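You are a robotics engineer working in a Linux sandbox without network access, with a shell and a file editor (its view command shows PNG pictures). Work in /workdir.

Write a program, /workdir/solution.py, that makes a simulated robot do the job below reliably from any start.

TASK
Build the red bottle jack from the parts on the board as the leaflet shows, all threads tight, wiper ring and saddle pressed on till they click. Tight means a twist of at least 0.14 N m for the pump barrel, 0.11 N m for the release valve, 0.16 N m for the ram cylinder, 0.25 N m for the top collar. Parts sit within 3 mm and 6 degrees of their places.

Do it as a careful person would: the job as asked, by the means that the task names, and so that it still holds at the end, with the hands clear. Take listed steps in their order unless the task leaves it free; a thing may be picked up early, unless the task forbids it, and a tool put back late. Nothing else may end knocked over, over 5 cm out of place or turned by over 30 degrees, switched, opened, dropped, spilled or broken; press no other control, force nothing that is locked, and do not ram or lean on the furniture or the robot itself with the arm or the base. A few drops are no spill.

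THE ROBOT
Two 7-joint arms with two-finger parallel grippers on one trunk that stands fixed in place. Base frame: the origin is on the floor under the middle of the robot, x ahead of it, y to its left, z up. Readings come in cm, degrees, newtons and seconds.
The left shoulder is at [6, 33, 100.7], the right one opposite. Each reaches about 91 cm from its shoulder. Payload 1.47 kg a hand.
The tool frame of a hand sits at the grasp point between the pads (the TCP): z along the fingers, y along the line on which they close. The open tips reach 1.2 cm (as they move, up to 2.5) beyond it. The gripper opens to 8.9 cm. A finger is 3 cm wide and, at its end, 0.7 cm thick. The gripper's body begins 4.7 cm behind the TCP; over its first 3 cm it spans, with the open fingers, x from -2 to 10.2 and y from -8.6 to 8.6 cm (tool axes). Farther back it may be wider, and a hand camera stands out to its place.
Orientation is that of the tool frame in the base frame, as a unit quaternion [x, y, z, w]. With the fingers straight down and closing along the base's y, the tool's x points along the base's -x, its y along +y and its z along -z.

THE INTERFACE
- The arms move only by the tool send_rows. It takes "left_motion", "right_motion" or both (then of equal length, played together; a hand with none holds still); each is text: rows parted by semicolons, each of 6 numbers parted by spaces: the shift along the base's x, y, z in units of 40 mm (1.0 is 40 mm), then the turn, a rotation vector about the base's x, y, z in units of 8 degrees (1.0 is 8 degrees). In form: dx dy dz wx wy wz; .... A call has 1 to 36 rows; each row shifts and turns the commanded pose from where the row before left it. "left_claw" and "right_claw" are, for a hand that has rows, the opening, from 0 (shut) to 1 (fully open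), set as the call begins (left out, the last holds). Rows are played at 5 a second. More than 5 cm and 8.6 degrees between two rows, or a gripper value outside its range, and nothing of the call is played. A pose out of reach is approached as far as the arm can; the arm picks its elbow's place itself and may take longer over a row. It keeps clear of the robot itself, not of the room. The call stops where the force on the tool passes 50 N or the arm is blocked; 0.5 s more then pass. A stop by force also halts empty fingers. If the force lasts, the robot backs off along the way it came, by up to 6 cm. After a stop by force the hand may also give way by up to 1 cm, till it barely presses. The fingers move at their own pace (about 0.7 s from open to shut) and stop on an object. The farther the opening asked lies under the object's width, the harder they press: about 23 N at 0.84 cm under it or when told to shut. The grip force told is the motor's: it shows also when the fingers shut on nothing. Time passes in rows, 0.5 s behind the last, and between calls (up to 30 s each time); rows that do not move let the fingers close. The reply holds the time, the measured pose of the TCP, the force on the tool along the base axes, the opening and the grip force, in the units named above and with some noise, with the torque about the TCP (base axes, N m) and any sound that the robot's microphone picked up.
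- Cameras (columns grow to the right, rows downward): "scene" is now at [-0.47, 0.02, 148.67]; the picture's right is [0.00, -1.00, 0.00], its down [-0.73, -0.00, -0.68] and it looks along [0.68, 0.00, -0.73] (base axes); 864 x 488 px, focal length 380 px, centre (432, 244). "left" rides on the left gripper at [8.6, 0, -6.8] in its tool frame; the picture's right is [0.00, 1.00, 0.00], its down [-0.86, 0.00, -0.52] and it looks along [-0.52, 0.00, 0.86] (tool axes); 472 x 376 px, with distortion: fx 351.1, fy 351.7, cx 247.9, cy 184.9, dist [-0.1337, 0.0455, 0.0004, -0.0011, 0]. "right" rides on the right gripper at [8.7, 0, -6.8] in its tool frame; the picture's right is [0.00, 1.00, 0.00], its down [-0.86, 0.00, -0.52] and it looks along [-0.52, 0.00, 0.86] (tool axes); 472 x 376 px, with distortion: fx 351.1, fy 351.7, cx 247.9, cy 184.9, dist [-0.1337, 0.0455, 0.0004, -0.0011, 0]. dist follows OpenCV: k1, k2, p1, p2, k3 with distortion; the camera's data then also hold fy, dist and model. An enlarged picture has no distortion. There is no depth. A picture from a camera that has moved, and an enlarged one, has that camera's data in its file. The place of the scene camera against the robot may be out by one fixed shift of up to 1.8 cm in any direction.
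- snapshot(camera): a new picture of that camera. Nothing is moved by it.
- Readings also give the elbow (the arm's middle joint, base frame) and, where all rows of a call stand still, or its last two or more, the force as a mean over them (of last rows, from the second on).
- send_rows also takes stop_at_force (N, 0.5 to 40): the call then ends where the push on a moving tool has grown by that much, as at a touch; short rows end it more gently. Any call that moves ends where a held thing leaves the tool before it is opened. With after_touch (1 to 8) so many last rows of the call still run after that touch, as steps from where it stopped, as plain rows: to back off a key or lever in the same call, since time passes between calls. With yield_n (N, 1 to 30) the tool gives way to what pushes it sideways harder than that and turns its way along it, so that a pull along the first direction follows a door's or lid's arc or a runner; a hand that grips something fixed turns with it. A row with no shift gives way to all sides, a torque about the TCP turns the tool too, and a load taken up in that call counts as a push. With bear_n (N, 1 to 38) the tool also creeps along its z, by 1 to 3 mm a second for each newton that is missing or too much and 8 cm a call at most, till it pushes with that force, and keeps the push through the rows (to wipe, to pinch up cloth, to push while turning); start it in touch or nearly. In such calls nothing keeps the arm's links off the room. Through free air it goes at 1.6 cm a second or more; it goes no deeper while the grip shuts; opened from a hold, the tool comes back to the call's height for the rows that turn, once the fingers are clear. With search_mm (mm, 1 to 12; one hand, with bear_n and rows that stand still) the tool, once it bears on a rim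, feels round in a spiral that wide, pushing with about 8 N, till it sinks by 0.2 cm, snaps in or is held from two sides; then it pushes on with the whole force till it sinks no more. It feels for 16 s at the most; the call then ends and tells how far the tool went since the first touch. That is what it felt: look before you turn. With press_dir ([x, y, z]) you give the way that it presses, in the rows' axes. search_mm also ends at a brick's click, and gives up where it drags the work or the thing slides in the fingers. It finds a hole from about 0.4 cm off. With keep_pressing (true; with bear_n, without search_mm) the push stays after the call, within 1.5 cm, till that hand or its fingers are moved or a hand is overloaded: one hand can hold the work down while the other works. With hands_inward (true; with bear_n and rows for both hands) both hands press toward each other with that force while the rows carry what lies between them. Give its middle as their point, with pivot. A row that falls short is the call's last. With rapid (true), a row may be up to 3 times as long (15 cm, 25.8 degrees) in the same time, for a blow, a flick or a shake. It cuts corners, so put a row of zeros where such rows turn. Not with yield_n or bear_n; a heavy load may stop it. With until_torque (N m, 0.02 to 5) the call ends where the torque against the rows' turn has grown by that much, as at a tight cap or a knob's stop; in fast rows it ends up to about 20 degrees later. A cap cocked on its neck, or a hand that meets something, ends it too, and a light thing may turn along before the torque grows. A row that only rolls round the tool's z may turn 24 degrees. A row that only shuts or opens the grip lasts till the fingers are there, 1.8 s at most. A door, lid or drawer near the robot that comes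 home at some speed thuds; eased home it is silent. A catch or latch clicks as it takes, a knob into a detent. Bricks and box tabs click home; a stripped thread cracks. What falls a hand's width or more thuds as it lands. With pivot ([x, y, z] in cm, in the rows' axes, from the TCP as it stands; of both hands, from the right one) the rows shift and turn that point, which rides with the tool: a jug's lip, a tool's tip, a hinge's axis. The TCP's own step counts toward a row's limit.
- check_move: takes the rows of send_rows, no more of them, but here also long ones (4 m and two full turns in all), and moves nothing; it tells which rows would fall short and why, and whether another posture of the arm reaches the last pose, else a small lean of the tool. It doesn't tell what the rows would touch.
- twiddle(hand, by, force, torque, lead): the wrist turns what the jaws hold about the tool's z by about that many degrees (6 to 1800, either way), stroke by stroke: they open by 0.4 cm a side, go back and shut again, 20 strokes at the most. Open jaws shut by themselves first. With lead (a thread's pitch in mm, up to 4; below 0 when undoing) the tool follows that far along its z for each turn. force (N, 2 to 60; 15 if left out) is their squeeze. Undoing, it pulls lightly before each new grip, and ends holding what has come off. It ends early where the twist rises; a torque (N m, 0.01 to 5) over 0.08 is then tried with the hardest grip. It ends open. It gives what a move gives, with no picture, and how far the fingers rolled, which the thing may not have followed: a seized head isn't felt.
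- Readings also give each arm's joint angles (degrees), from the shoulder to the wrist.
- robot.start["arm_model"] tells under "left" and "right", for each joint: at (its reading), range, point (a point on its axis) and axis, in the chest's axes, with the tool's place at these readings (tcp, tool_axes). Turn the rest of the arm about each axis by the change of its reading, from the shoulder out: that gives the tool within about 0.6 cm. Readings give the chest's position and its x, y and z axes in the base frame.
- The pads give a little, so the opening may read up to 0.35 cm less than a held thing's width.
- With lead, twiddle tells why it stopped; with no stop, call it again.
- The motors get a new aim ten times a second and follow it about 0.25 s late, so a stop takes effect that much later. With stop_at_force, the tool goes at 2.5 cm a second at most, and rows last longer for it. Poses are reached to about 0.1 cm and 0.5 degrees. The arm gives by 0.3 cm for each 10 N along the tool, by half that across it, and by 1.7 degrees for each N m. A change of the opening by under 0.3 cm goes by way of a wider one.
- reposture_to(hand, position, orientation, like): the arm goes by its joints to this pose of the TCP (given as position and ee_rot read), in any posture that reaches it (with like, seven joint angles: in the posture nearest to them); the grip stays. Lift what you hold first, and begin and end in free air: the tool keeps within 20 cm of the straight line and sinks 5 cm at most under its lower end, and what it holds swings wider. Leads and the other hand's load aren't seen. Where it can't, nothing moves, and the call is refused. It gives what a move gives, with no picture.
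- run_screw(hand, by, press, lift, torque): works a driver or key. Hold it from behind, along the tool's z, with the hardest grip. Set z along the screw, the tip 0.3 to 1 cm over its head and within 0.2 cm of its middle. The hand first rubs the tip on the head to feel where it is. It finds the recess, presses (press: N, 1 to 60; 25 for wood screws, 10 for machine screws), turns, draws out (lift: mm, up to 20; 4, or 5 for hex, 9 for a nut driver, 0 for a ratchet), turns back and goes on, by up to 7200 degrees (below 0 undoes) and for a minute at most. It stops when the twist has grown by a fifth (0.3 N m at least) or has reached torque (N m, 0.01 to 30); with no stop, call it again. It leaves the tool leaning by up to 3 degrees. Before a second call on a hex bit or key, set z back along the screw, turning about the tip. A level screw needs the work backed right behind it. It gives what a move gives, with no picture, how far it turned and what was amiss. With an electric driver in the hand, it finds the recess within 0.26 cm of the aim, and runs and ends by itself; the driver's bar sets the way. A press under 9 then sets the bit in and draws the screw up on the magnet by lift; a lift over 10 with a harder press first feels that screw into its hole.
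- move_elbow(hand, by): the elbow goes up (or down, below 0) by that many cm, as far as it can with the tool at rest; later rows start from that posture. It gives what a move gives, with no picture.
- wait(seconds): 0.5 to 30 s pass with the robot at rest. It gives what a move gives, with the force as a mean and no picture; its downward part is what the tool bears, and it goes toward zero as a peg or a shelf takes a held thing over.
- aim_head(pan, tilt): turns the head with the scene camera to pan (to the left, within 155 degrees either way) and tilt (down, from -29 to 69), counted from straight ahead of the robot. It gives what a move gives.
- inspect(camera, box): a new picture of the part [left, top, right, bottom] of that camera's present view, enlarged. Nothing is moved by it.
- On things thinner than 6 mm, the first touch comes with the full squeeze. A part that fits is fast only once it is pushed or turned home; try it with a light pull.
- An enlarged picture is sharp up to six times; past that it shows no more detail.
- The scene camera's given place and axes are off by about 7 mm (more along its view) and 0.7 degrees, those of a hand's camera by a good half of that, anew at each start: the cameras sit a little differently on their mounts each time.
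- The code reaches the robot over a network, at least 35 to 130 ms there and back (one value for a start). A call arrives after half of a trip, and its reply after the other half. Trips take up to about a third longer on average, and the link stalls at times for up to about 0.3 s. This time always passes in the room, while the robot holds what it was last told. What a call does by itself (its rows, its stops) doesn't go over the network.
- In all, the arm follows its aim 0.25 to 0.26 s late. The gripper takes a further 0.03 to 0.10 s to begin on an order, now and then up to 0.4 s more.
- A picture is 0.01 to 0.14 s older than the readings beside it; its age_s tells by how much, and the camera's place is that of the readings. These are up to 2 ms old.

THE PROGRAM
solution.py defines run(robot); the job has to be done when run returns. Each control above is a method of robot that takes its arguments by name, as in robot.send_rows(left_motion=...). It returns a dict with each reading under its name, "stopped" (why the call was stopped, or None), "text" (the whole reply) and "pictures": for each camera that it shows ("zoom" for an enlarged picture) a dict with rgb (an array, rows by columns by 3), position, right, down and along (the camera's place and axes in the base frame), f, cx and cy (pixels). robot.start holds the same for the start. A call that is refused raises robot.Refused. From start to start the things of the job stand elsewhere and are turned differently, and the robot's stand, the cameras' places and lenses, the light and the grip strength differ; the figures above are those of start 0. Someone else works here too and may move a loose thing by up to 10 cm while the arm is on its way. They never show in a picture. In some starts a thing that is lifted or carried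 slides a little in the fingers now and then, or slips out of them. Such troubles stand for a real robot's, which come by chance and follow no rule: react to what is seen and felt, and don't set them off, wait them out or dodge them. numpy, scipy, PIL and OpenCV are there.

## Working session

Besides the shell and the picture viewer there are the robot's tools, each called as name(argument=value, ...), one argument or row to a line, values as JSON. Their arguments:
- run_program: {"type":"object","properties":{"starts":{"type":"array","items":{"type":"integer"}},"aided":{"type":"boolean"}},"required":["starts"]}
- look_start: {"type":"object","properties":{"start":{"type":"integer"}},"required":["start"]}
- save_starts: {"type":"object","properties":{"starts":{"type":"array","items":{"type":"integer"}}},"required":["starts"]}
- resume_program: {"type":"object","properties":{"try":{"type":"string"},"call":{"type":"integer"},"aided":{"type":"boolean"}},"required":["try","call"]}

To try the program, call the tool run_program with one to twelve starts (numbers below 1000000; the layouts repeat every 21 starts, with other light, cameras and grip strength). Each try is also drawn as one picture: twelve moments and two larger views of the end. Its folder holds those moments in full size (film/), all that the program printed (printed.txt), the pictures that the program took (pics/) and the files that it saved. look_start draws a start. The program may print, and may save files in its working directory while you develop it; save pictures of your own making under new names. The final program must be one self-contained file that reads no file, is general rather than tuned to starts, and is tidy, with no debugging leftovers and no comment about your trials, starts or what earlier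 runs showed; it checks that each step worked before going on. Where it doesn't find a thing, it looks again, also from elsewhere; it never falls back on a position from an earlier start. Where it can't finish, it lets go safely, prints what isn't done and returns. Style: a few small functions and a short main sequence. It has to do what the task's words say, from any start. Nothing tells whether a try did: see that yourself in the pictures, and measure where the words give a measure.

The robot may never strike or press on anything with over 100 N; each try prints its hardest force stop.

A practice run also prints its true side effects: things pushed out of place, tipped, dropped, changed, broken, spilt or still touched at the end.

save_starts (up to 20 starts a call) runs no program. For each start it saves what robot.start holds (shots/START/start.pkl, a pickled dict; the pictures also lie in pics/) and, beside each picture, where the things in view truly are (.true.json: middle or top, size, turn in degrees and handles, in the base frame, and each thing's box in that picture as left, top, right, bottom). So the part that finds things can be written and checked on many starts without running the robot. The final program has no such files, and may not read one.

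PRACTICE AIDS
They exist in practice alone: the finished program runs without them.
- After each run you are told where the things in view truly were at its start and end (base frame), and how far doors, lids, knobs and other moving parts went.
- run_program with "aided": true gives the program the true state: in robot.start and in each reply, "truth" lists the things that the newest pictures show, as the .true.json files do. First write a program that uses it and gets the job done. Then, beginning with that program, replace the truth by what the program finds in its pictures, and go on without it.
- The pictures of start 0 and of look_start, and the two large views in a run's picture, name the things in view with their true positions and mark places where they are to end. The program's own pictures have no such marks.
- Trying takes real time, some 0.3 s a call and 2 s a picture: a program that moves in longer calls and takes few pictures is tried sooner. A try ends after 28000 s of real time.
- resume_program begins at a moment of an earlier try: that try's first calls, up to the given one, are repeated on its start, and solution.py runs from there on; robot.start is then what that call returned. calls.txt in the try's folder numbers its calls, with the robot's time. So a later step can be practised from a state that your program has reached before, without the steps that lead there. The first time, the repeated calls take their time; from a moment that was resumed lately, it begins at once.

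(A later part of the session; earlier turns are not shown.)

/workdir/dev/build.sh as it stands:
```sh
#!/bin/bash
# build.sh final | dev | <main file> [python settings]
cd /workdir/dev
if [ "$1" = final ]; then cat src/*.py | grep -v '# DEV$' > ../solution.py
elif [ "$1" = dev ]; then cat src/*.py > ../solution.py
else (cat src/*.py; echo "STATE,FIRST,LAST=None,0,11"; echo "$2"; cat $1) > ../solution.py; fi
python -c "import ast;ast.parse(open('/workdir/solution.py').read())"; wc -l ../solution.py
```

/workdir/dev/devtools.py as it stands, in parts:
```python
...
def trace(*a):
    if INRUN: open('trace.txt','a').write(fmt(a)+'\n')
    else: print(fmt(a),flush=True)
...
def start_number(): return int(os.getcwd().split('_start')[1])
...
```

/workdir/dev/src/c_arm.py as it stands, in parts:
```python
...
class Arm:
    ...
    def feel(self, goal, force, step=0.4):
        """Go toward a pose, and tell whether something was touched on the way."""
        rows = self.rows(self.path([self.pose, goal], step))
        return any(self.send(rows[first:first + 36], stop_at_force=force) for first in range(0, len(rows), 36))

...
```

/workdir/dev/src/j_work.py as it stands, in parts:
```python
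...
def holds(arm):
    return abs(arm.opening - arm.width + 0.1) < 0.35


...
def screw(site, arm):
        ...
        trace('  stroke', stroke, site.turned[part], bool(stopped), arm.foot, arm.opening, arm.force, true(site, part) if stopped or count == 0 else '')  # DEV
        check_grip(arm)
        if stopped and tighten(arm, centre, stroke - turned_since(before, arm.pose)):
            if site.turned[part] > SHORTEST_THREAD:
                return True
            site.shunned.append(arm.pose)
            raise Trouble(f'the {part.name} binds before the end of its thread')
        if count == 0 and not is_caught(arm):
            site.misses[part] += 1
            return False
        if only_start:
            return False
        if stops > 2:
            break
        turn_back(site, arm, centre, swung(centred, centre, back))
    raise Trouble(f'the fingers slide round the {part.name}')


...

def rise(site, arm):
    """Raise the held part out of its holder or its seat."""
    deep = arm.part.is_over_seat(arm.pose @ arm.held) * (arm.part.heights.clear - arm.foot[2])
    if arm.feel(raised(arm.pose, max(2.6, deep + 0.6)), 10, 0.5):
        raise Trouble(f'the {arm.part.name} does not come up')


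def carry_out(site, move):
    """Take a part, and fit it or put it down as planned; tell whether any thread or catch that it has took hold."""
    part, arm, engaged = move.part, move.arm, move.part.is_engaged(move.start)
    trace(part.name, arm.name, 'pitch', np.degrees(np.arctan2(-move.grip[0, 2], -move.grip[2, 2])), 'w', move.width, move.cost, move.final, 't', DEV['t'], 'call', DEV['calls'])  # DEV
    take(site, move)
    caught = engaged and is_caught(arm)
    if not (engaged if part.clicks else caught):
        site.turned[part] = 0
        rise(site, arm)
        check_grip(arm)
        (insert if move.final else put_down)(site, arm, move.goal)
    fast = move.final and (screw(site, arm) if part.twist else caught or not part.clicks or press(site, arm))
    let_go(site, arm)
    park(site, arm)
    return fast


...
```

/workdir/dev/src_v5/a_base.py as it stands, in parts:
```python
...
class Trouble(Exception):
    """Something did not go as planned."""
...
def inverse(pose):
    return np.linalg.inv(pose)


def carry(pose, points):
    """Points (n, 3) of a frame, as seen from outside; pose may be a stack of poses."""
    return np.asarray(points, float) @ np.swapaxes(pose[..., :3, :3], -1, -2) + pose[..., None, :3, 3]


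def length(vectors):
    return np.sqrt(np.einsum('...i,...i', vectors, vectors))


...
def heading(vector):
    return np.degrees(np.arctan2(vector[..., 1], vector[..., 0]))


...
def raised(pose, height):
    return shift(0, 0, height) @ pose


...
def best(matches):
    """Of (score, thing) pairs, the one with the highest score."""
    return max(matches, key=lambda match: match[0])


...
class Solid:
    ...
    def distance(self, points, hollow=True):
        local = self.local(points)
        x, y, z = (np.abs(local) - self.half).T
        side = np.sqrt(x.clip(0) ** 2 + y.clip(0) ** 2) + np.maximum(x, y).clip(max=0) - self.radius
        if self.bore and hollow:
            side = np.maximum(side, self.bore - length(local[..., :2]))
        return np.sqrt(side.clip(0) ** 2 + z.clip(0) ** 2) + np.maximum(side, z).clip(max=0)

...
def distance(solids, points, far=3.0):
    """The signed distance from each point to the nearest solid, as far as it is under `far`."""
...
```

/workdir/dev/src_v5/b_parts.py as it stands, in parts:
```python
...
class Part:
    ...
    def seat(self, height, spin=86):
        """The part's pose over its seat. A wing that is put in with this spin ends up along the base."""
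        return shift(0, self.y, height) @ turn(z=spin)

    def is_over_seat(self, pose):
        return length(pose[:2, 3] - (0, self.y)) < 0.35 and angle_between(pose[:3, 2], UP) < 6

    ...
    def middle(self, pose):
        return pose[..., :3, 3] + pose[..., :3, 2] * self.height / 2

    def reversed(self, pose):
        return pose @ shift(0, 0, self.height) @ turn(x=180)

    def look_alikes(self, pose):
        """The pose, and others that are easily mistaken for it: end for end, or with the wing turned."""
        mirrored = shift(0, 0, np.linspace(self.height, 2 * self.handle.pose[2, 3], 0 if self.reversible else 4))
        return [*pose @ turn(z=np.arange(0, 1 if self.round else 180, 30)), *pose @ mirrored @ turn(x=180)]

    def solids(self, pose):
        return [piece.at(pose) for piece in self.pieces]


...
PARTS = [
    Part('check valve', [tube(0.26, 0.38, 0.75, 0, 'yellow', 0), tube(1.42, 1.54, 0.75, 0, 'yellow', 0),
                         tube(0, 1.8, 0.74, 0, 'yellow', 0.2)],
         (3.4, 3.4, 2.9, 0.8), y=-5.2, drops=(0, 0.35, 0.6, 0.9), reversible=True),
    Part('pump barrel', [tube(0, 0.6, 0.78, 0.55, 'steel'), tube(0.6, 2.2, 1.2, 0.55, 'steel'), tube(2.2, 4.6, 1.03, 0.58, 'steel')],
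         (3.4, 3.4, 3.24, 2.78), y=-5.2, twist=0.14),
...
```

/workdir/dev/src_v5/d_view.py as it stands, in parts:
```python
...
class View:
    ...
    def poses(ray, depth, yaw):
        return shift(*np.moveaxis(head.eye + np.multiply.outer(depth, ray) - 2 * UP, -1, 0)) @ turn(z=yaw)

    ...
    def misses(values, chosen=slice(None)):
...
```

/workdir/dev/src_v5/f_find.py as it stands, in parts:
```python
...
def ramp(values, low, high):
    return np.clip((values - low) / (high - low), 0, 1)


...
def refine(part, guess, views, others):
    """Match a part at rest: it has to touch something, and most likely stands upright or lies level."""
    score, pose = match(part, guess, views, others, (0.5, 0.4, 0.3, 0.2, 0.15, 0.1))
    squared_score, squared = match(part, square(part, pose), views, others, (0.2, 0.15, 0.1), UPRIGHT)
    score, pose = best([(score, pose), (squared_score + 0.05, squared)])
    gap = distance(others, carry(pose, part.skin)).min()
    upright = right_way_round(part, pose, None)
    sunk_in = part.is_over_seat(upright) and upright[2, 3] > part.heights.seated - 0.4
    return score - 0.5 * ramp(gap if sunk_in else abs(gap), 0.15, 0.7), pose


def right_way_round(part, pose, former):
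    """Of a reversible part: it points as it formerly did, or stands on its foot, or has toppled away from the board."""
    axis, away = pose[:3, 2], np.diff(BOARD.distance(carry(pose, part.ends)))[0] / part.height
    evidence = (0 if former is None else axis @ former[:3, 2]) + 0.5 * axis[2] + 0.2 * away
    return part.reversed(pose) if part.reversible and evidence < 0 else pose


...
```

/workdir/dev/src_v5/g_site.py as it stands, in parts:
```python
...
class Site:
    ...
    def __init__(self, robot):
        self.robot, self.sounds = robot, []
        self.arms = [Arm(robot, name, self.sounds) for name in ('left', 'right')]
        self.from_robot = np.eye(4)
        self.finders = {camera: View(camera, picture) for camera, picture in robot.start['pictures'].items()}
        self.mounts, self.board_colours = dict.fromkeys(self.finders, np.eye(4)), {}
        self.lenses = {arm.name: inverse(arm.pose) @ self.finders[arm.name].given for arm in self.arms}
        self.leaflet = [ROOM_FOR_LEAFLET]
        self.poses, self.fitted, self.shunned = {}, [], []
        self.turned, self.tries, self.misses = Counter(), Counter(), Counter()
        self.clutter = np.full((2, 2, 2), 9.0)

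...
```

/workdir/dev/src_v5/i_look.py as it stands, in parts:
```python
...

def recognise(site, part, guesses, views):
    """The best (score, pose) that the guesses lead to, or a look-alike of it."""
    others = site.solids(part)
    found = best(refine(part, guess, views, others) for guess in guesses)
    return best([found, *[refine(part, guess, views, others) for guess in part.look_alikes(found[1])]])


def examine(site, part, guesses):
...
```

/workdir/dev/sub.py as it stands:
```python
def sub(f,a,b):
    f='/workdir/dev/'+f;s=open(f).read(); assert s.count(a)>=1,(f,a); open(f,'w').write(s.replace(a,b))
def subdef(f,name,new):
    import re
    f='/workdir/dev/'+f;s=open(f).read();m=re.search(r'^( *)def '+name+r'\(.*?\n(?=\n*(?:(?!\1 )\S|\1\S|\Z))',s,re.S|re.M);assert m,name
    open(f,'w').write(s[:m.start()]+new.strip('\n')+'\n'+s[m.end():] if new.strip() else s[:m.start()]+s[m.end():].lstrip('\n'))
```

```bash
cd /workdir/runs; grep -B14 -A3 "TROUBLE the pump barrel" 031_start219/trace.txt | cut -c1-150; grep -B4 -A3 "TROUBLE the release" 031_start219/trace.txt | cut -c1-150;  grep -B4 -A5 "TROUBLE" 031_start222/trace.txt | cut -c1-150; grep -h tighten 031*/trace.txt | cut -c1-100
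```

```text
 #13 still slr 1.29 tilt 90.0
check valve right pitch -10.0 w 1.48 5.44 True t 182.5 call 156
 #14 take slr 1.13 [-0.08 -0. 0. ] tilt 90.0
 shut 1.52 [ 0. -0.6 0.6] 27.7
 #15 held slr 0.65 [0. 0. 0.] -0.0 tilt 0.27
 entered True [-0.08 -5.16 3.26] [-0.4 0.2 1.2]
 searched [-0.11 -5.17 2.54] [-1.5 0.7 -0.2] ['the right tool went since the first touch: [-0.07, -0.04, -0.71]', 'stopped in row 10 (right hand): it 
 lowered [-0.11 -5.17 2.54] [-1.5 0.7 -0.2] 
 #16 seated slr 1.08 [-0. -0.06 0.02] tilt 0.0
STATE 1 call 199 t 265.6 cpu 77s rss 444MB
 #17 still slr 1.04 tilt 0.0
pump barrel left pitch -30.0 w 2.06 4.33 True t 265.6 call 202
 #18 take slr 0.83 [ 0.05 0.02 -0. ] tilt 0.0
 shut 2.08 [ 0.1 0. -0.7] 27.9
TROUBLE the pump barrel is not in the fingers as it should be call 219
 board check 0.66 [-0.04 -0.02] -0.03
 #19 still slr 1.03 tilt 0.0
pump barrel left pitch -30.0 w 2.06 6.11 True t 315.3 call 231
 #27 still slr 1.26 tilt 0.0
release valve left pitch -0.0 w 0.6 3.0 True t 642.3 call 453
 #28 take slr 1.18 [0.02 0.03 0. ] tilt 0.0
 shut 0.67 [-0.4 0.4 0. ] 28.1
TROUBLE the release valve does not come up call 473
 board check 0.66 [-0.02 -0. ] -0.03
 #29 still slr 1.26 tilt 0.0
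release valve left pitch -0.0 w 0.6 4.11 True t 690.4 call 486
 #26 around slrrr 1.14 tilt 84.67
pump plunger right pitch 90.0 w 1.66 3.59 False t 635.8 call 437
 #27 take slr 0.91 [-0.04 -0.13 0. ] tilt 84.67
 touched [0.03 0.07 0.88] [-0.3 0. -0.3]
TROUBLE the fingers met something beside the pump plunger call 447
 board check 0.66 [0.02 0.01] 0.05
 #28 still sl 1.03 tilt 81.82
 #29 examine sl 1.03 tilt 81.72
 #30 around slrrr 1.15 tilt 84.48
pump plunger left pitch -120.0 w 1.66 5.07 False t 703.0 call 481
 tighten [0.11 0.14 0.2 0.19] [ 0.9 -0.1 0.1]
 tighten [ 0.12 0.09 0.08 0.05 0.01 -0.02 -0.06 0.04 0.23] [-3. 0.51 -1.1 ]
 tighten [0.12 0.11 0.14 0.15 0.16 0.16 0.17 0.18] [0.5 0.1 0. ]
 tighten [0.2 0.19 0.24] [0.7 0.1 0.1]
 tighten [0.29] [-2.1 -0.8 0. ]
 tighten [0.38] [-2.8 0.51 0.6 ]
 tighten [0.19 0.15 0.25] [ 0.8 -0.1 -0.9]
 tighten [0.15 0.16 0.18 0.16 0.17 0.4 ] [-0.1 -0.3 0.2]
 tighten [0.21 0.23 0.24] [ 0.7 -0.2 0.4]
 tighten [0.2 0.24 0.04 0.11 0.34] [0.8 2.1 0.6]
 tighten [0.11 0.15 0.17 0.19 0.19 0.2 0.17 0.18 0.15 0.11 0.11 0.06] [-3.2 -0.5 0.8]
 tighten [0.09 0.11 0.14 0.17 0.17 0.15 0.15 0.16 0.17 0.17] [-0.5 -0.4 1.1]
 tighten [0.18 0.2 0.26] [ 0.1 -0.2 0.2]
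 tighten [0.29 0.32 0.35] [ 0. -1.4 0. ]
 tighten [0.19 0.16 0.19 0.19 0.3 ] [ 2.3 -0.5 0.3]
 tighten [0.14 0.14 0.16 0.17 0.16 0.18 0.39] [-1.3 -0.1 0.2]
 tighten [0.22 0.25] [-2. -1.1 -0.1]
 tighten [0.33] [ 1.1 0.3 -0.7]
 tighten [0.1 0.13 0.13 0.14 0.17 0.16 0.18 0.16 0.18 0.19] [-0. -0.5 0.1]
 tighten [0.22 0.22 0.36] [ 0.7 -1.3 -0.7]
 tighten [0.28 0.31 0.31 0.39] [ 0.3 -0.3 0.2]
 tighten [0.35] [-3.5 -0.19 0.2 ]
 tighten [0.12 0.13 0.15 0.16 0.16 0.19] [ 3.3 -0.21 -0.5 ]
 tighten [0.17 0.25] [-0.6 -1. -0.7]
 tighten [0.31 0.36] [-2.4 0.3 1.4]
 tighten [0.22] [-0.5 -1.2 0. ]
 tighten [0.1 0.12 0.16 0.15 0.2 ] [ 2.8 -2. -0.5]
 tighten [0.19 0.21 0.25] [-0.8 -0.2 0.9]
 tighten [0.11 0.15 0.28] [-1.7 1.7 -1.2]
 tighten [0.35] [0.7 2.5 0.3]
```

```bash
cd /workdir/dev; cat chaos.py; cat > t.py <<'EOF'
from sub import *
sub('src/f_find.py',"""    gap = distance(others, carry(pose, part.skin)).min()
    upright = right_way_round(part, pose, None)
    sunk_in = part.is_over_seat(upright) and upright[2, 3] > part.heights.seated - 0.4
    return score - 0.5 * ramp(gap if sunk_in else abs(gap), 0.15, 0.7), pose
""","""    upright = right_way_round(part, pose, None)
    if part.is_over_seat(upright) and part.heights.seated - 0.4 < upright[2, 3] < part.heights.clear:
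        return score, pose
    return score - 0.5 * ramp(abs(distance(others, carry(pose, part.skin)).min()), 0.15, 0.7), pose
""")
sub('src/f_find.py',"Match a part at rest: it has to touch something, and","Match a part at rest: it has to be in its seat or touch something, and")
subdef('src/i_look.py','recognise','''def recognise(site, part, guesses, views):
    """The best (score, pose) that the guesses lead to, or a look-alike of it. A part on its thread is the right way up."""
    others = site.solids(part)
    found = best(refine(part, guess, views, others) for guess in guesses)
    rivals = [guess for guess in part.look_alikes(found[1]) if part not in site.caught or guess[2, 2] > 0]
    return best([found, *[refine(part, guess, views, others) for guess in rivals]])
''')
sub('src/g_site.py',"self.poses, self.fitted, self.shunned = {}, [], []","self.poses, self.fitted, self.caught, self.shunned = {}, [], set(), []")
sub('src/b_parts.py',"spin=86","spin=89")
sub('src/j_work.py',"""            site.misses[part] += 1
            return False
        if only_start:""","""            site.misses[part] += 1
            return False
        site.caught.add(part)
        if only_start:""")
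subdef('src/j_work.py','rise','''def rise(site, arm):
    """Raise the held part out of its holder or its seat. If it stays in its seat, its thread has it after all."""
    part, pose = arm.part, arm.pose @ arm.held
    deep = part.is_over_seat(pose) * (part.heights.clear - pose[2, 3])
    if arm.feel(raised(arm.pose, max(2.6, deep + 0.6)), 10, 0.5):
        if part.twist and holds(arm) and length(part.middle(pose)[:2] - (0, part.y)) < 0.35 and pose[2, 2] < 0:
            site.caught.add(part)
            arm.held = inverse(arm.pose) @ part.seat(part.heights.free, heading(pose[:3, 0]))
        raise Trouble(f'the {part.name} does not come up')
    site.caught.discard(part)
    site.turned[part] = 0
''')
sub('src/j_work.py',"""        site.turned[part] = 0
        rise(site, arm)
""","""        rise(site, arm)
""")
EOF
python t.py; grep -n "check_grip" src/j_work.py
```

```text
DROPS={}
_follow=Arm.follow
def follow(self,poses,wary=False):
    k=PARTS.index(self.part) if self.part else None;todo=DROP.get(start_number(),[])
    if k in todo and np.ndim(wary):
        todo.remove(k);n=min(len(poses)-1,int(np.random.default_rng(start_number()*20+k).integers(4,10)))
        _follow(self,poses[:n+1],wary[:n]);trace('  CHAOS drop',self.part.name,self.foot)
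        self.rest(opening=self.width+1.5);self.rest(5);self.rest(opening=0)
        raise Trouble('chaos')
    return _follow(self,poses,wary)
Arm.follow=follow
_rise=rise
def rise(site,arm):
    _rise(site,arm);todo=DROP.get(start_number(),[])
    if -PARTS.index(arm.part) in todo and PARTS.index(arm.part):
        todo.remove(-PARTS.index(arm.part));f=arm.foot
        arm.go(shift(*f+[3.5,0,0])@turn(y=20)@shift(*-f)@arm.pose,step=1);trace('  CHAOS topple',arm.part.name,arm.foot)
        arm.rest(opening=arm.width+1.5);arm.rest(5);arm.rest(opening=0)
        raise Trouble('chaos')
44:def check_grip(arm):
110:    check_grip(arm)
120:        check_grip(arm)
200:        check_grip(arm)
259:        check_grip(arm)
```

```bash
cd /workdir/dev; cat > chaos2.py <<'EOF'
_rwr=right_way_round
_find=find_parts
ONCE=set()
def find_parts(site,views):
    _find(site,views);p=PARTS[4]
    if start_number() in FLIP and 'flip' not in ONCE:
        ONCE.add('flip');site.poses[p]=p.reversed(site.poses[p]);trace('CHAOS flipped belief')
_caught=is_caught
def is_caught(arm):
    r=_caught(arm)
    if PARTS.index(arm.part) in MISS.get(start_number(),[]) and arm.part not in ONCE:
        ONCE.add(arm.part);trace('CHAOS false miss');return False
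    return r
EOF
./build.sh chaos2.py "FLIP=[234];MISS={210:[1,3,4,8]}"
```

```text
1841 ../solution.py
```

run_program(
  starts=[234,210,211,225,240,226,228],
  aided=true,
)

```text
start 234: the program ran to its end; ended at 2040 s after 1327 calls; force stops 0; side effects: none; picture: runs/032_start234/film.png
truly, at the start (base frame, cm): check valve middle [63.3, 3.0, 88.3], turned -142.0 degrees; pump plunger middle [55.1, -42.4, 88.7], turned 134.0 degrees; tank seal middle [59.0, 9.5, 88.9], turned -90.0 degrees; oil tank middle [68.0, 10.5, 92.2], turned -90.0 degrees; ram middle [68.0, -23.8, 94.5], turned -90.0 degrees; pump barrel middle [60.2, -18.7, 89.7], turned 122.0 degrees; release valve middle [58.5, 1.2, 89.4], turned -90.0 degrees; ram cylinder middle [75.0, 23.2, 87.4], turned -20.0 degrees; top collar middle [76.6, -22.6, 87.2], turned -68.0 degrees; wiper ring middle [57.7, -6.5, 89.0], turned -90.0 degrees; saddle middle [62.9, 16.9, 88.5], turned -26.0 degrees; jack board middle [63.5, -11.0, 87.7], turned -90.0 degrees; jack base middle [67.0, -11.0, 89.1], turned -90.0 degrees; vice screw bar middle [43.3, -53.5, 90.6], turned to 0.0 degrees (shut 0.0, open 200.0); vice jaw middle [50.7, -53.5, 93.0], slid to 0.0 (shut 0.0, open 8.0)
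truly, at the end (base frame, cm): check valve middle [67.0, -16.3, 89.1], turned 104.0 degrees; pump plunger middle [66.9, -16.2, 93.9], turned 22.0 degrees; tank seal middle [67.0, -11.1, 89.7], turned 118.0 degrees; oil tank middle [67.0, -11.1, 94.8], turned -137.0 degrees; ram middle [67.0, -11.0, 96.5], turned 174.0 degrees; pump barrel middle [66.9, -16.3, 92.5], turned -151.0 degrees; release valve middle [67.1, -5.8, 90.3], turned -107.0 degrees; ram cylinder middle [67.0, -11.1, 95.0], turned -10.0 degrees; top collar middle [67.0, -11.1, 100.8], turned 2.0 degrees; wiper ring middle [67.0, -11.1, 102.6], turned 12.0 degrees; saddle middle [67.1, -11.0, 103.6], turned -88.0 degrees; vice screw bar middle [43.3, -53.5, 90.6], turned to 0.0 degrees (shut 0.0, open 200.0); vice jaw middle [50.7, -53.5, 93.0], slid to 0.0 (shut 0.0, open 8.0); jack leaflet middle [62.7, 44.1, 99.3], turned -90.0 degrees
truly, parts that move: vice screw bar turns from 0 (shut) to 200 (open) degrees: 0 at the start, 0 to 0 on the way, 0 at the end; vice jaw slides from 0 (shut) to 80 (open) mm: 0 at the start, 0 to 0 on the way, 0 at the end; rag drawer slides from 0 (shut) to 320 (open) mm: 0 at the start, 0 to 0 on the way, 0 at the end; tool drawer slides from 0 (shut) to 320 (open) mm: 0 at the start, 0 to 0 on the way, 0 at the end
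The check valve is fitted.
The pump barrel is fitted.
The pump plunger is fitted.
The release valve is fitted.
Trying again, as the ram cylinder does not go in.
The ram cylinder is fitted.
The tank seal is fitted.
The oil tank is fitted.
The ram is fitted.
The top collar is fitted.
The wiper ring is fitted.
The saddle is fitted.

start 210: the program ran to its end; ended at 1578 s after 1090 calls; force stops 0; side effects: none; picture: runs/032_start210/film.png
truly, at the start (base frame, cm): check valve middle [53.9, -9.4, 88.3], turned -122.0 degrees; pump plunger middle [42.0, -12.8, 88.7], turned -52.0 degrees; tank seal middle [49.0, 24.5, 88.9], turned -90.0 degrees; oil tank middle [57.1, 28.4, 92.2], turned 32.0 degrees; ram middle [58.0, -8.8, 94.5], turned -90.0 degrees; pump barrel middle [63.3, -8.2, 89.7], turned 168.0 degrees; release valve middle [48.5, 16.2, 89.4], turned -90.0 degrees; ram cylinder middle [53.8, 16.1, 93.0], turned -105.0 degrees; top collar middle [52.9, -23.5, 88.6], turned -178.0 degrees; wiper ring middle [47.7, 8.5, 89.0], turned -90.0 degrees; saddle middle [66.0, -13.2, 87.5], turned -94.0 degrees; vice jaw middle [40.7, -38.5, 93.0], slid to 0.0 (shut 0.0, open 8.0); vice screw bar middle [33.3, -38.5, 90.6], turned to 0.0 degrees (shut 0.0, open 200.0); jack board middle [53.5, 4.0, 87.7], turned -90.0 degrees; jack base middle [57.0, 4.0, 89.1], turned -90.0 degrees
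truly, at the end (base frame, cm): check valve middle [57.0, -0.9, 89.2], turned 102.0 degrees; pump plunger middle [57.0, -1.1, 94.0], turned -156.0 degrees; tank seal middle [49.0, 24.5, 88.9], turned -90.0 degrees; oil tank middle [57.1, 28.4, 92.2], turned 32.0 degrees; ram middle [58.0, -8.8, 94.5], turned -90.0 degrees; pump barrel middle [57.0, -1.1, 92.6], turned 36.0 degrees; release valve middle [56.9, 9.4, 91.3], turned 46.0 degrees; ram cylinder middle [57.9, -17.0, 93.0], turned -80.0 degrees; top collar middle [52.9, -23.5, 88.6], turned -178.0 degrees; wiper ring middle [47.7, 8.5, 89.0], turned -90.0 degrees; saddle middle [66.0, -13.2, 87.5], turned -94.0 degrees; vice jaw middle [40.7, -38.5, 93.0], slid to 0.0 (shut 0.0, open 8.0); vice screw bar middle [33.3, -38.5, 90.6], turned to 0.0 degrees (shut 0.0, open 200.0); jack leaflet middle [53.0, 59.6, 99.3], turned -86.0 degrees
truly, parts that move: vice jaw slides from 0 (shut) to 80 (open) mm: 0 at the start, 0 to 0 on the way, 0 at the end; vice screw bar turns from 0 (shut) to 200 (open) degrees: 0 at the start, 0 to 0 on the way, 0 at the end; rag drawer slides from 0 (shut) to 320 (open) mm: 0 at the start, 0 to 0 on the way, 0 at the end; tool drawer slides from 0 (shut) to 320 (open) mm: 0 at the start, 0 to 0 on the way, 0 at the end
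The check valve is fitted.
The pump barrel is fitted.
The pump plunger is fitted.
Trying again, as the release valve is not in the fingers as it should be.
The release valve slipped out of the fingers.
Trying again, as the release valve does not come up.
Trying again, as the release valve does not come up.
Trying again, as the release valve does not come up.
Trying again, as the release valve does not come up.
Trying again, as the release valve does not come up.
Trying again, as the release valve does not come up.
Trying again, as the release valve does not come up.
Trying again, as the release valve does not come up.
Trying again, as the release valve does not come up.
Trying again, as the release valve does not come up.
Trying again, as the release valve does not come up.
Trying again, as the release valve does not come up.
Trying again, as the release valve does not come up.
Trying again, as the release valve does not come up.
Stopped, as the release valve could not be fitted. Not fitted: release valve, ram cylinder, tank seal, oil tank, ram, top collar, wiper ring, saddle

start 211: the program ran to its end; ended at 4631 s after 4051 calls; force stops 0; side effects: none; picture: runs/032_start211/film.png
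truly, at the start (base frame, cm): check valve middle [47.2, 12.8, 86.9], turned -2.0 degrees; pump plunger middle [63.0, -26.9, 90.1], turned 7.0 degrees; tank seal middle [54.0, 19.5, 88.9], turned -90.0 degrees; oil tank middle [61.6, 24.0, 92.2], turned 165.0 degrees; ram middle [63.0, -13.8, 94.5], turned -90.0 degrees; pump barrel middle [62.4, -31.6, 88.3], turned 41.0 degrees; release valve middle [53.5, 11.2, 89.4], turned -90.0 degrees; ram cylinder middle [76.2, 26.0, 91.6], turned 39.0 degrees; top collar middle [71.5, -11.8, 87.2], turned 5.0 degrees; wiper ring middle [52.7, 3.5, 89.0], turned -90.0 degrees; saddle middle [46.5, -9.4, 87.1], turned -145.0 degrees; vice jaw middle [45.7, -43.5, 93.0], slid to 0.0 (shut 0.0, open 8.0); vice screw bar middle [38.3, -43.5, 90.6], turned to 0.0 degrees (shut 0.0, open 200.0); jack board middle [58.5, -1.0, 87.7], turned -90.0 degrees; jack base middle [62.0, -1.0, 89.1], turned -90.0 degrees; jack leaflet middle [60.1, 53.1, 99.3], turned -89.0 degrees
truly, at the end (base frame, cm): pump plunger middle [61.9, -26.3, 90.1], turned 7.0 degrees; tank seal middle [53.3, 20.2, 88.9], turned -91.0 degrees; oil tank middle [61.0, 24.6, 92.2], turned 165.0 degrees; ram middle [62.0, -13.2, 94.5], turned -91.0 degrees; pump barrel middle [61.0, -5.6, 92.5], turned -101.0 degrees; release valve middle [52.7, 11.9, 89.4], turned -91.0 degrees; ram cylinder middle [76.2, 26.0, 91.6], turned 39.0 degrees; top collar middle [71.5, -11.8, 87.2], turned 5.0 degrees; wiper ring middle [51.8, 4.2, 89.0], turned -91.0 degrees; saddle middle [45.5, -9.4, 87.1], turned -148.0 degrees; vice jaw middle [45.7, -43.5, 93.0], slid to 0.0 (shut 0.0, open 8.0); vice screw bar middle [38.3, -43.5, 90.6], turned to 0.0 degrees (shut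 0.0, open 200.0); jack leaflet middle [60.1, 53.1, 99.3], turned -89.0 degrees
truly, parts that move: vice jaw slides from 0 (shut) to 80 (open) mm: 0 at the start, 0 to 0 on the way, 0 at the end; vice screw bar turns from 0 (shut) to 200 (open) degrees: 0 at the start, 0 to 0 on the way, 0 at the end; tool drawer slides from 0 (shut) to 320 (open) mm: 0 at the start, 0 to 0 on the way, 0 at the end; rag drawer slides from 0 (shut) to 320 (open) mm: 0 at the start, 0 to 0 on the way, 0 at the end
The check valve is fitted.
Trying again, as the fingers slide round the pump barrel.
Trying again, as the fingers slide round the pump barrel.
Trying again, as the fingers slide round the pump barrel.
The pump barrel slipped out of the fingers.
Trying again, as the fingers slide round the pump barrel.
The pump barrel slipped out of the fingers.
Trying again, as the pump barrel is not in the fingers as it should be.
The pump barrel slipped out of the fingers.
Trying again, as the pump barrel is not in the fingers as it should be.
The pump barrel slipped out of the fingers.
Trying again, as the fingers slide round the pump barrel.
Trying again, as the pump barrel is not in the fingers as it should be.
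The pump barrel slipped out of the fingers.
Trying again, as the fingers slide round the pump barrel.
Stopped, as the pump barrel could not be fitted. Not fitted: pump barrel, pump plunger, release valve, ram cylinder, tank seal, oil tank, ram, top collar, wiper ring, saddle

start 225: the program ran to its end; ended at 1776 s after 1229 calls; force stops 0; side effects: none; picture: runs/032_start225/film.png
truly, at the start (base frame, cm): check valve middle [46.1, 0.7, 86.9], turned 48.0 degrees; pump plunger middle [48.3, -25.0, 88.7], turned -165.0 degrees; tank seal middle [54.0, 24.5, 88.9], turned -90.0 degrees; oil tank middle [66.0, 22.7, 92.2], turned -172.0 degrees; ram middle [63.0, -8.8, 94.5], turned -90.0 degrees; pump barrel middle [56.2, -8.0, 89.7], turned 38.0 degrees; release valve middle [53.5, 16.2, 89.4], turned -90.0 degrees; ram cylinder middle [58.8, 18.0, 93.0], turned 37.0 degrees; top collar middle [68.6, -23.6, 88.2], turned -95.0 degrees; wiper ring middle [52.7, 8.5, 89.0], turned -90.0 degrees; saddle middle [60.7, -23.7, 88.5], turned -40.0 degrees; vice jaw middle [45.8, -38.5, 93.0], slid to 0.0 (shut 0.0, open 8.0); vice screw bar middle [38.3, -38.5, 90.6], turned to 0.0 degrees (shut 0.0, open 200.0); jack board middle [58.5, 4.0, 87.7], turned -90.0 degrees; jack base middle [62.0, 4.0, 89.1], turned -90.0 degrees
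truly, at the end (base frame, cm): pump plunger middle [61.9, -1.1, 93.9], turned 116.0 degrees; tank seal middle [61.9, 4.1, 89.7], turned 75.0 degrees; oil tank middle [61.9, 4.0, 94.8], turned 59.0 degrees; ram middle [61.9, 4.1, 96.5], turned -97.0 degrees; pump barrel middle [61.9, -1.1, 92.5], turned 86.0 degrees; release valve middle [62.0, 9.3, 90.3], turned -91.0 degrees; top collar middle [62.0, 4.1, 100.8], turned -20.0 degrees; wiper ring middle [62.0, 4.1, 102.6], turned -29.0 degrees; saddle middle [61.9, 4.1, 103.6], turned -138.0 degrees; vice jaw middle [45.8, -38.5, 93.0], slid to 0.0 (shut 0.0, open 8.0); vice screw bar middle [38.3, -38.5, 90.6], turned to 0.0 degrees (shut 0.0, open 200.0); jack leaflet middle [56.7, 58.4, 99.3], turned -90.0 degrees
truly, parts that move: vice jaw slides from 0 (shut) to 80 (open) mm: 0 at the start, 0 to 0 on the way, 0 at the end; vice screw bar turns from 0 (shut) to 200 (open) degrees: 0 at the start, 0 to 0 on the way, 0 at the end; rag drawer slides from 0 (shut) to 320 (open) mm: 0 at the start, 0 to 0 on the way, 0 at the end; tool drawer slides from 0 (shut) to 320 (open) mm: 0 at the start, 0 to 0 on the way, 0 at the end
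The check valve is fitted.
The pump barrel is fitted.
The pump plunger is fitted.
The release valve is fitted.
The ram cylinder is fitted.
The tank seal is fitted.
The oil tank is fitted.
The ram is fitted.
The top collar is fitted.
The wiper ring is fitted.
Trying again, as the saddle is no longer where it was.
Looking for the saddle.
The saddle is fitted.

start 240: the program ran to its end; ended at 1807 s after 1195 calls; force stops 0; side effects: none; picture: runs/032_start240/film.png
truly, at the start (base frame, cm): check valve middle [51.7, 10.3, 86.7], turned 93.0 degrees; pump plunger middle [52.4, 1.4, 88.7], turned 142.0 degrees; tank seal middle [59.0, 24.5, 88.9], turned -90.0 degrees; oil tank middle [71.4, 25.9, 92.2], turned 122.0 degrees; ram middle [68.0, -8.8, 94.5], turned -90.0 degrees; pump barrel middle [76.8, -2.6, 88.3], turned -15.0 degrees; release valve middle [58.5, 16.2, 89.4], turned -90.0 degrees; ram cylinder middle [63.8, 30.5, 93.0], turned -107.0 degrees; top collar middle [71.1, -18.5, 88.6], turned -90.0 degrees; wiper ring middle [57.7, 8.5, 89.0], turned -90.0 degrees; saddle middle [63.8, -14.9, 88.5], turned -139.0 degrees; vice screw bar middle [43.3, -38.5, 90.6], turned to 0.0 degrees (shut 0.0, open 200.0); vice jaw middle [50.7, -38.5, 93.0], slid to 0.0 (shut 0.0, open 8.0); jack board middle [63.5, 4.0, 87.7], turned -90.0 degrees; jack base middle [67.0, 4.0, 89.1], turned -90.0 degrees
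truly, at the end (base frame, cm): check valve middle [66.9, -1.3, 89.1], turned -57.0 degrees; pump plunger middle [66.9, -1.2, 93.9], turned 89.0 degrees; tank seal middle [67.1, 4.0, 89.7], turned 93.0 degrees; oil tank middle [67.0, 4.0, 94.8], turned -1.0 degrees; ram middle [67.0, 4.0, 96.5], turned -63.0 degrees; pump barrel middle [67.0, -1.2, 92.5], turned 35.0 degrees; release valve middle [67.1, 9.2, 90.3], turned 93.0 degrees; ram cylinder middle [67.0, 4.0, 95.0], turned -176.0 degrees; top collar middle [67.0, 4.0, 100.8], turned -29.0 degrees; wiper ring middle [67.0, 4.0, 102.5], turned -40.0 degrees; saddle middle [67.0, 4.0, 103.6], turned -176.0 degrees; vice jaw middle [50.7, -38.5, 93.0], slid to 0.0 (shut 0.0, open 8.0); vice screw bar middle [43.3, -38.5, 90.6], turned to 0.0 degrees (shut 0.0, open 200.0); jack leaflet middle [64.4, 59.4, 99.3], turned -88.0 degrees
truly, parts that move: vice screw bar turns from 0 (shut) to 200 (open) degrees: 0 at the start, 0 to 0 on the way, 0 at the end; vice jaw slides from 0 (shut) to 80 (open) mm: 0 at the start, 0 to 0 on the way, 0 at the end; rag drawer slides from 0 (shut) to 320 (open) mm: 0 at the start, 0 to 0 on the way, 0 at the end; tool drawer slides from 0 (shut) to 320 (open) mm: 0 at the start, 0 to 0 on the way, 0 at the end
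The check valve is fitted.
The pump barrel is fitted.
The pump plunger is fitted.
The release valve is fitted.
The ram cylinder is fitted.
The tank seal is fitted.
The oil tank is fitted.
The ram is fitted.
The top collar is fitted.
The wiper ring is fitted.
The saddle is fitted.

start 226: the program ran to its end; ended at 1797 s after 1246 calls; force stops 0; side effects: none; picture: runs/032_start226/film.png
truly, at the start (base frame, cm): check valve middle [50.8, 1.0, 86.7], turned -90.0 degrees; pump plunger middle [60.4, -16.3, 90.1], turned -8.0 degrees; tank seal middle [59.0, 9.5, 88.9], turned -90.0 degrees; oil tank middle [72.9, 13.7, 92.2], turned -156.0 degrees; ram middle [68.0, -23.8, 94.5], turned -90.0 degrees; pump barrel middle [76.1, -36.2, 87.1], turned 90.0 degrees; release valve middle [58.5, 1.2, 89.4], turned -90.0 degrees; ram cylinder middle [72.2, 5.8, 93.0], turned -126.0 degrees; top collar middle [69.3, -29.7, 88.6], turned 87.0 degrees; wiper ring middle [57.7, -6.5, 89.0], turned -90.0 degrees; saddle middle [61.1, 21.7, 87.1], turned -119.0 degrees; vice screw bar middle [43.3, -53.5, 90.6], turned to 0.0 degrees (shut 0.0, open 200.0); vice jaw middle [50.7, -53.5, 93.0], slid to 0.0 (shut 0.0, open 8.0)
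truly, at the end (base frame, cm): check valve middle [67.0, -16.2, 89.1], turned 155.0 degrees; pump plunger middle [67.0, -16.2, 93.9], turned -47.0 degrees; tank seal middle [67.0, -11.0, 89.7], turned -139.0 degrees; oil tank middle [66.9, -11.1, 94.8], turned 128.0 degrees; ram middle [67.0, -11.0, 96.5], turned -59.0 degrees; pump barrel middle [66.9, -16.2, 92.5], turned 73.0 degrees; release valve middle [67.1, -5.8, 90.3], turned -89.0 degrees; ram cylinder middle [67.0, -11.0, 95.0], turned -71.0 degrees; top collar middle [67.0, -11.0, 100.8], turned 68.0 degrees; wiper ring middle [67.0, -11.0, 102.6], turned -96.0 degrees; saddle middle [67.0, -11.0, 103.6], turned 108.0 degrees; vice screw bar middle [43.3, -53.5, 90.6], turned to 0.0 degrees (shut 0.0, open 200.0); vice jaw middle [50.7, -53.5, 93.0], slid to 0.0 (shut 0.0, open 8.0); jack leaflet middle [63.7, 46.2, 99.3], turned -88.0 degrees
truly, parts that move: vice screw bar turns from 0 (shut) to 200 (open) degrees: 0 at the start, 0 to 0 on the way, 0 at the end; vice jaw slides from 0 (shut) to 80 (open) mm: 0 at the start, 0 to 0 on the way, 0 at the end; rag drawer slides from 0 (shut) to 320 (open) mm: 0 at the start, 0 to 0 on the way, 0 at the end; tool drawer slides from 0 (shut) to 320 (open) mm: 0 at the start, 0 to 0 on the way, 0 at the end
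The check valve is fitted.
The pump barrel is fitted.
The pump plunger is fitted.
The release valve is fitted.
Trying again, as the right arm finds no way to its goal.
The ram cylinder is fitted.
The tank seal is fitted.
The oil tank is fitted.
The ram is fitted.
The top collar is fitted.
The wiper ring is fitted.
The saddle is fitted.

start 228: the program ran to its end; ended at 133 s after 116 calls; force stops 0; side effects: none; picture: runs/032_start228/film.png
truly, at the start (base frame, cm): check valve middle [38.8, 58.5, 88.3], turned -31.0 degrees; pump plunger middle [47.1, 34.4, 88.7], turned -109.0 degrees; tank seal middle [27.9, 62.6, 88.9], turned -45.0 degrees; oil tank middle [43.7, 79.4, 88.7], turned -41.0 degrees; ram middle [57.8, 45.4, 94.5], turned -45.0 degrees; pump barrel middle [46.4, 40.9, 89.7], turned 89.0 degrees; release valve middle [33.4, 56.4, 89.4], turned -45.0 degrees; ram cylinder middle [37.0, 43.4, 91.6], turned 168.0 degrees; top collar middle [63.1, 22.6, 88.2], turned 112.0 degrees; wiper ring middle [38.3, 50.4, 89.0], turned -45.0 degrees; saddle middle [70.0, 28.2, 87.1], turned 153.0 degrees; vice screw bar middle [61.4, 6.9, 90.6], turned to 0.0 degrees (shut 0.0, open 200.0); vice jaw middle [66.6, 12.2, 93.0], slid to 0.0 (shut 0.0, open 8.0); jack board middle [45.6, 51.3, 87.7], turned -45.0 degrees; jack base middle [48.1, 53.8, 89.1], turned -45.0 degrees
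truly, at the end (base frame, cm): check valve middle [38.8, 58.5, 88.3], turned -31.0 degrees; pump plunger middle [47.1, 34.4, 88.7], turned -109.0 degrees; tank seal middle [27.9, 62.6, 88.9], turned -45.0 degrees; oil tank middle [43.7, 79.4, 88.7], turned -41.0 degrees; ram middle [57.8, 45.4, 94.5], turned -45.0 degrees; pump barrel middle [46.4, 40.9, 89.7], turned 89.0 degrees; release valve middle [33.4, 56.4, 89.4], turned -45.0 degrees; ram cylinder middle [37.0, 43.4, 91.6], turned 168.0 degrees; top collar middle [63.1, 22.6, 88.2], turned 112.0 degrees; wiper ring middle [38.3, 50.4, 89.0], turned -45.0 degrees; saddle middle [70.0, 28.2, 87.1], turned 153.0 degrees; vice screw bar middle [61.4, 6.9, 90.6], turned to 0.0 degrees (shut 0.0, open 200.0); jack leaflet middle [9.3, 88.2, 99.3], turned -50.0 degrees; vice jaw middle [66.6, 12.2, 93.0], slid to 0.0 (shut 0.0, open 8.0)
truly, parts that move: vice screw bar turns from 0 (shut) to 200 (open) degrees: 0 at the start, 0 to 0 on the way, 0 at the end; vice jaw slides from 0 (shut) to 80 (open) mm: 0 at the start, 0 to 0 on the way, 0 at the end; tool drawer slides from 0 (shut) to 320 (open) mm: 0 at the start, 0 to 0 on the way, 0 at the end; rag drawer slides from 0 (shut) to 320 (open) mm: 0 at the start, 0 to 0 on the way, 0 at the end
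Stopped, as it found no way there; nothing moved. Not fitted: check valve, pump barrel, pump plunger, release valve, ram cylinder, tank seal, oil tank, ram, top collar, wiper ring, saddle
```

```bash
cd /workdir/runs; grep -A48 "STATE 1 " 032_start211/trace.txt | cut -c1-150; echo; tail -12 032_start228/trace.txt | cut -c1-200; tail -8 032_start228/log.txt | cut -c1-330
```

```text
STATE 1 call 181 t 240.9 cpu 70s rss 443MB
 #16 still slr 0.99 tilt 0.0 ERR [-0.13 -0.05 0.01] 0
pump barrel right pitch -0.0 w 2.06 3.33 True t 240.9 call 184
 #17 take slr 0.97 [0.02 0.02 0. ] tilt 0.0 ERR [-0.11 -0.02 0.01] 0
 shut 2.06 [ 0.9 -0.3 0.9] 20.0
 #18 held slr 0.63 [0. 0. 0.] -0.0 tilt 0.36 ERR [0.01 0.05 0.16] 1
 entered True [-0.07 -5.15 3.5 ] [-0.7 -0.9 0.7]
 searched [ 0.09 -5.2 3.2 ] [4.69 7.7 4.1 ] ['the right tool went since the first touch: [0.17, -0.03, -0.3]']
 lowered [ 0.09 -5.2 3.2 ] [4.69 7.7 4.1 ] TRUE [ 0.04 -5.24 3.36] 0 -96.0
 stroke 135 134.63 False [ 0.07 -5.2 3.14] 1.98 [6.99 7.41 5.7 ] TRUE [ 0.04 -5.24 3.26] 0 134.0
 pull True 0.0 [ 7.49 9.41 -6.3 ] 8
 stroke 135 269.66 False [-0.06 -5.3 3.09] 2.07 [-3.69 -5.9 3.1 ] 
 stroke 135 404.8 False [ 0.02 -5.25 3.06] 2.09 [-3.4 -1.4 5.4] 
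 stroke 135 539.7 False [-0.01 -5.27 2.97] 1.98 [-1.2 -1.3 5.4] 
 stroke 135 674.35 False [ 0.06 -5.19 2.92] 2.03 [-0.7 -1. 5.1] 
 stroke 135 809.11 False [ 0.09 -5.24 2.88] 2.1 [-1.6 -1.4 5.3] 
 stroke 135 944.0 False [ 0.04 -5.21 2.83] 2.01 [-0.3 -1.1 5.7] 
 stroke 135 1079.25 False [ 0.07 -5.23 2.73] 2.09 [ 0.4 -0.4 5.3] 
 stroke 135 1112.21 True [ 0.11 -5.33 2.75] 1.99 [ 0.9 -1.3 0.2] TRUE [ 0.04 -5.24 2.86] 0 -90.0
 tighten [ 0.11 0.17 0.11 0.15 0.11 0.08 0.07 0.06 0.01 -0. -0.05 -0.06] [ 1.5 1.2 -0.1]
 stroke 135 1114.3 True [ 0.03 -5.25 2.8 ] 1.97 [-0.2 -1. 0.6] TRUE [ 0.04 -5.24 2.86] 0 -93.0
 tighten [ 0.16 0.14 0.12 0.11 0.06 0.06 0.04 -0.02 -0.03 -0.06 -0.04 0.1 ] [-0.8 1.4 0.2]
 stroke 135 1116.98 True [-0.02 -5.22 2.78] 1.98 [ 0.8 0.8 -0.1] TRUE [ 0.04 -5.24 2.86] 0 -94.0
 tighten [ 0.14 0.14 0.07 0.09 0.07 0.05 0.04 0.02 -0.02 -0.02 -0.08 0.07] [2. 2.3 0.5]
TROUBLE the fingers slide round the pump barrel call 531
 #19 held slr 0.61 [0. 0. 0.] 0.0 tilt 0.51 ERR [-0.11 0.17 -0.05] 0
 board check 0.64 [-0.04 -0.13] -0.04
 #20 still slr 1.09 tilt 0.0 ERR [-0.07 -0.04 -0.06] 0
pump barrel right pitch -10.0 w 2.06 6.2 True t 686.6 call 551
 shut 2.08 [-0.9 -2.2 0.3] 20.0
 pull True 0.19 [-1.4 -0.8 -8.3] 3
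 stroke 105 1145.64 True [ 0.24 -5.32 2.64] 2.04 [-0.3 -0.2 -0.6] TRUE [ 0.04 -5.24 2.86] 0 -94.0
 tighten [ 0.12 0.11 0.07 0.05 0.06 0.01 -0.02 -0.03 -0.06 -0.01 0.17 0.15] [-0.6 -0.6 -0.1]
 pull True 0.32 [ -2. 1.6 -10.6] 4
 stroke 105 1172.57 True [-0.07 -5.23 2.64] 2.05 [-1. -1.4 -0.5] TRUE [ 0.04 -5.24 2.86] 0 -94.0
 tighten [ 0.13 0.12 0.09 0.09 0.05 0.06 0.01 0. -0.02 -0.08 0.08 0.14] [ 0.9 0.1 -0.1]
 stroke 105 1200.43 True [-0.05 -5.28 2.54] 2.05 [-1.3 -0.8 -0.4] TRUE [ 0.04 -5.24 2.86] 0 -95.0
 tighten [ 0.13 0.09 0.05 0.05 0.04 0.01 0. -0.03 -0.04 -0.02 0.14 0.2 ] [0.1 0.5 0.6]
TROUBLE the fingers slide round the pump barrel call 805
 #21 held slr 0.59 [ 0.01 -0.03 0.24] 0.0 tilt 0.11 ERR [-0.02 0.01 0.03] 0
 board check 0.64 [-0.03 -0.14] -0.06
 #22 still slr 1.09 tilt 0.0 ERR [-0.09 -0.04 -0.04] 0
pump barrel right pitch 10.0 w 2.06 7.83 True t 973.9 call 824
 shut 2.04 [ 0.1 -0.7 -0.9] 20.2
 pull True 0.01 [ 0.6 -2.6 -7.3] 3
 stroke 120 1209.06 True [ 0.24 -5.31 2.99] 2.02 [-1. -3.5 0.5] TRUE [ 0.04 -5.24 2.86] 0 -96.0
 tighten [ 0.13 0.12 0.11 0.11 0.08 0.02 0.04 0.07 0.1 0.13 -0.02 0.01] [ 6.01 -10.99 1.8 ]
 pull False 0.78 [-0.5 0.5 0.7] 7
 board check 0.64 [-0.1 0.03] -0.04

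board score 1.15
REPOSTURE [-175.4 88.4 156.9 117.6 -24.8 115.5 160.7] [-126.8 -41.1 0.7 115.9 28.7 120.5 66.1]
REPOSTURE [-175.3 88.1 156.7 117. -25. 115.9 160.4] [-126.8 -41.1 0.7 115.9 28.7 120.5 66.1]
END 132.6 0 cpu 4s rss 125MB
109 t121.9 check_move {'left_motion': '3r'}  ['every row is in reach']
110 t122.9 move_elbow {'hand': 'left', 'by': 25} [[6.65, 52.74, 119.56], [-0.6, -0.4, 0.0], [0.03, -0.02, 0.01], 8.88, [-175.3, 88.4, 156.8, 117.6, -24.8, 115.5, 160.7]] ['left hand out of reach, approached as far as the arm can: row 1']
111 t124.8 send_rows {'left_motion': '3r'} [[6.44, 52.9, 119.73], [0.0, -0.2, 0.5], [0.02, -0.01, 0.0], 8.88, [-175.3, 88.1, 156.7, 117.0, -25.0, 115.9, 160.4]] []
112 t129.6 reposture_to {'hand': 'left', 'position': [6.479333785711134, 52.79614923567716, 119.72315331943574], 'like': [-126.8, -41.1, 0.7, 115.9, 28.7, 120.5, 66.1], 'orientation': [-0.007686108232562515, 0.9658952456827068, 0.002059486493853386, 0.2588108510537421]} [[6.48, 52.82, 119.76], [-0.7, 0.4, -0.7], [-0.01, 0.01, -0
113 t130.4 send_rows {'left_motion': '1r', 'left_claw': 1.0} [[6.49, 52.81, 119.76], [0.1, 0.0, 0.3], [0.01, 0.02, 0.03], 8.88, [-122.4, -41.4, -1.6, 116.3, 27.6, 119.1, 68.0]] []
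114 t130.4 check_move {'right_motion': '3r'}  ['every row is in reach']
115 t131.8 send_rows {'right_motion': '3r'} [[47.13, -3.88, 128.39], [0.0, -0.4, -1.1], [0.0, 0.02, -0.01], 8.88, [26.4, 3.0, -4.8, 68.5, 27.8, 95.0, 118.6]] []
116 t132.6 send_rows {'right_motion': '1r', 'right_claw': 1.0} [[47.12, -3.9, 128.41], [-0.5, -0.5, 0.4], [0.03, -0.03, -0.01], 8.88, [26.4, 2.9, -4.8, 68.5, 27.8, 95.0, 118.6]] []
```

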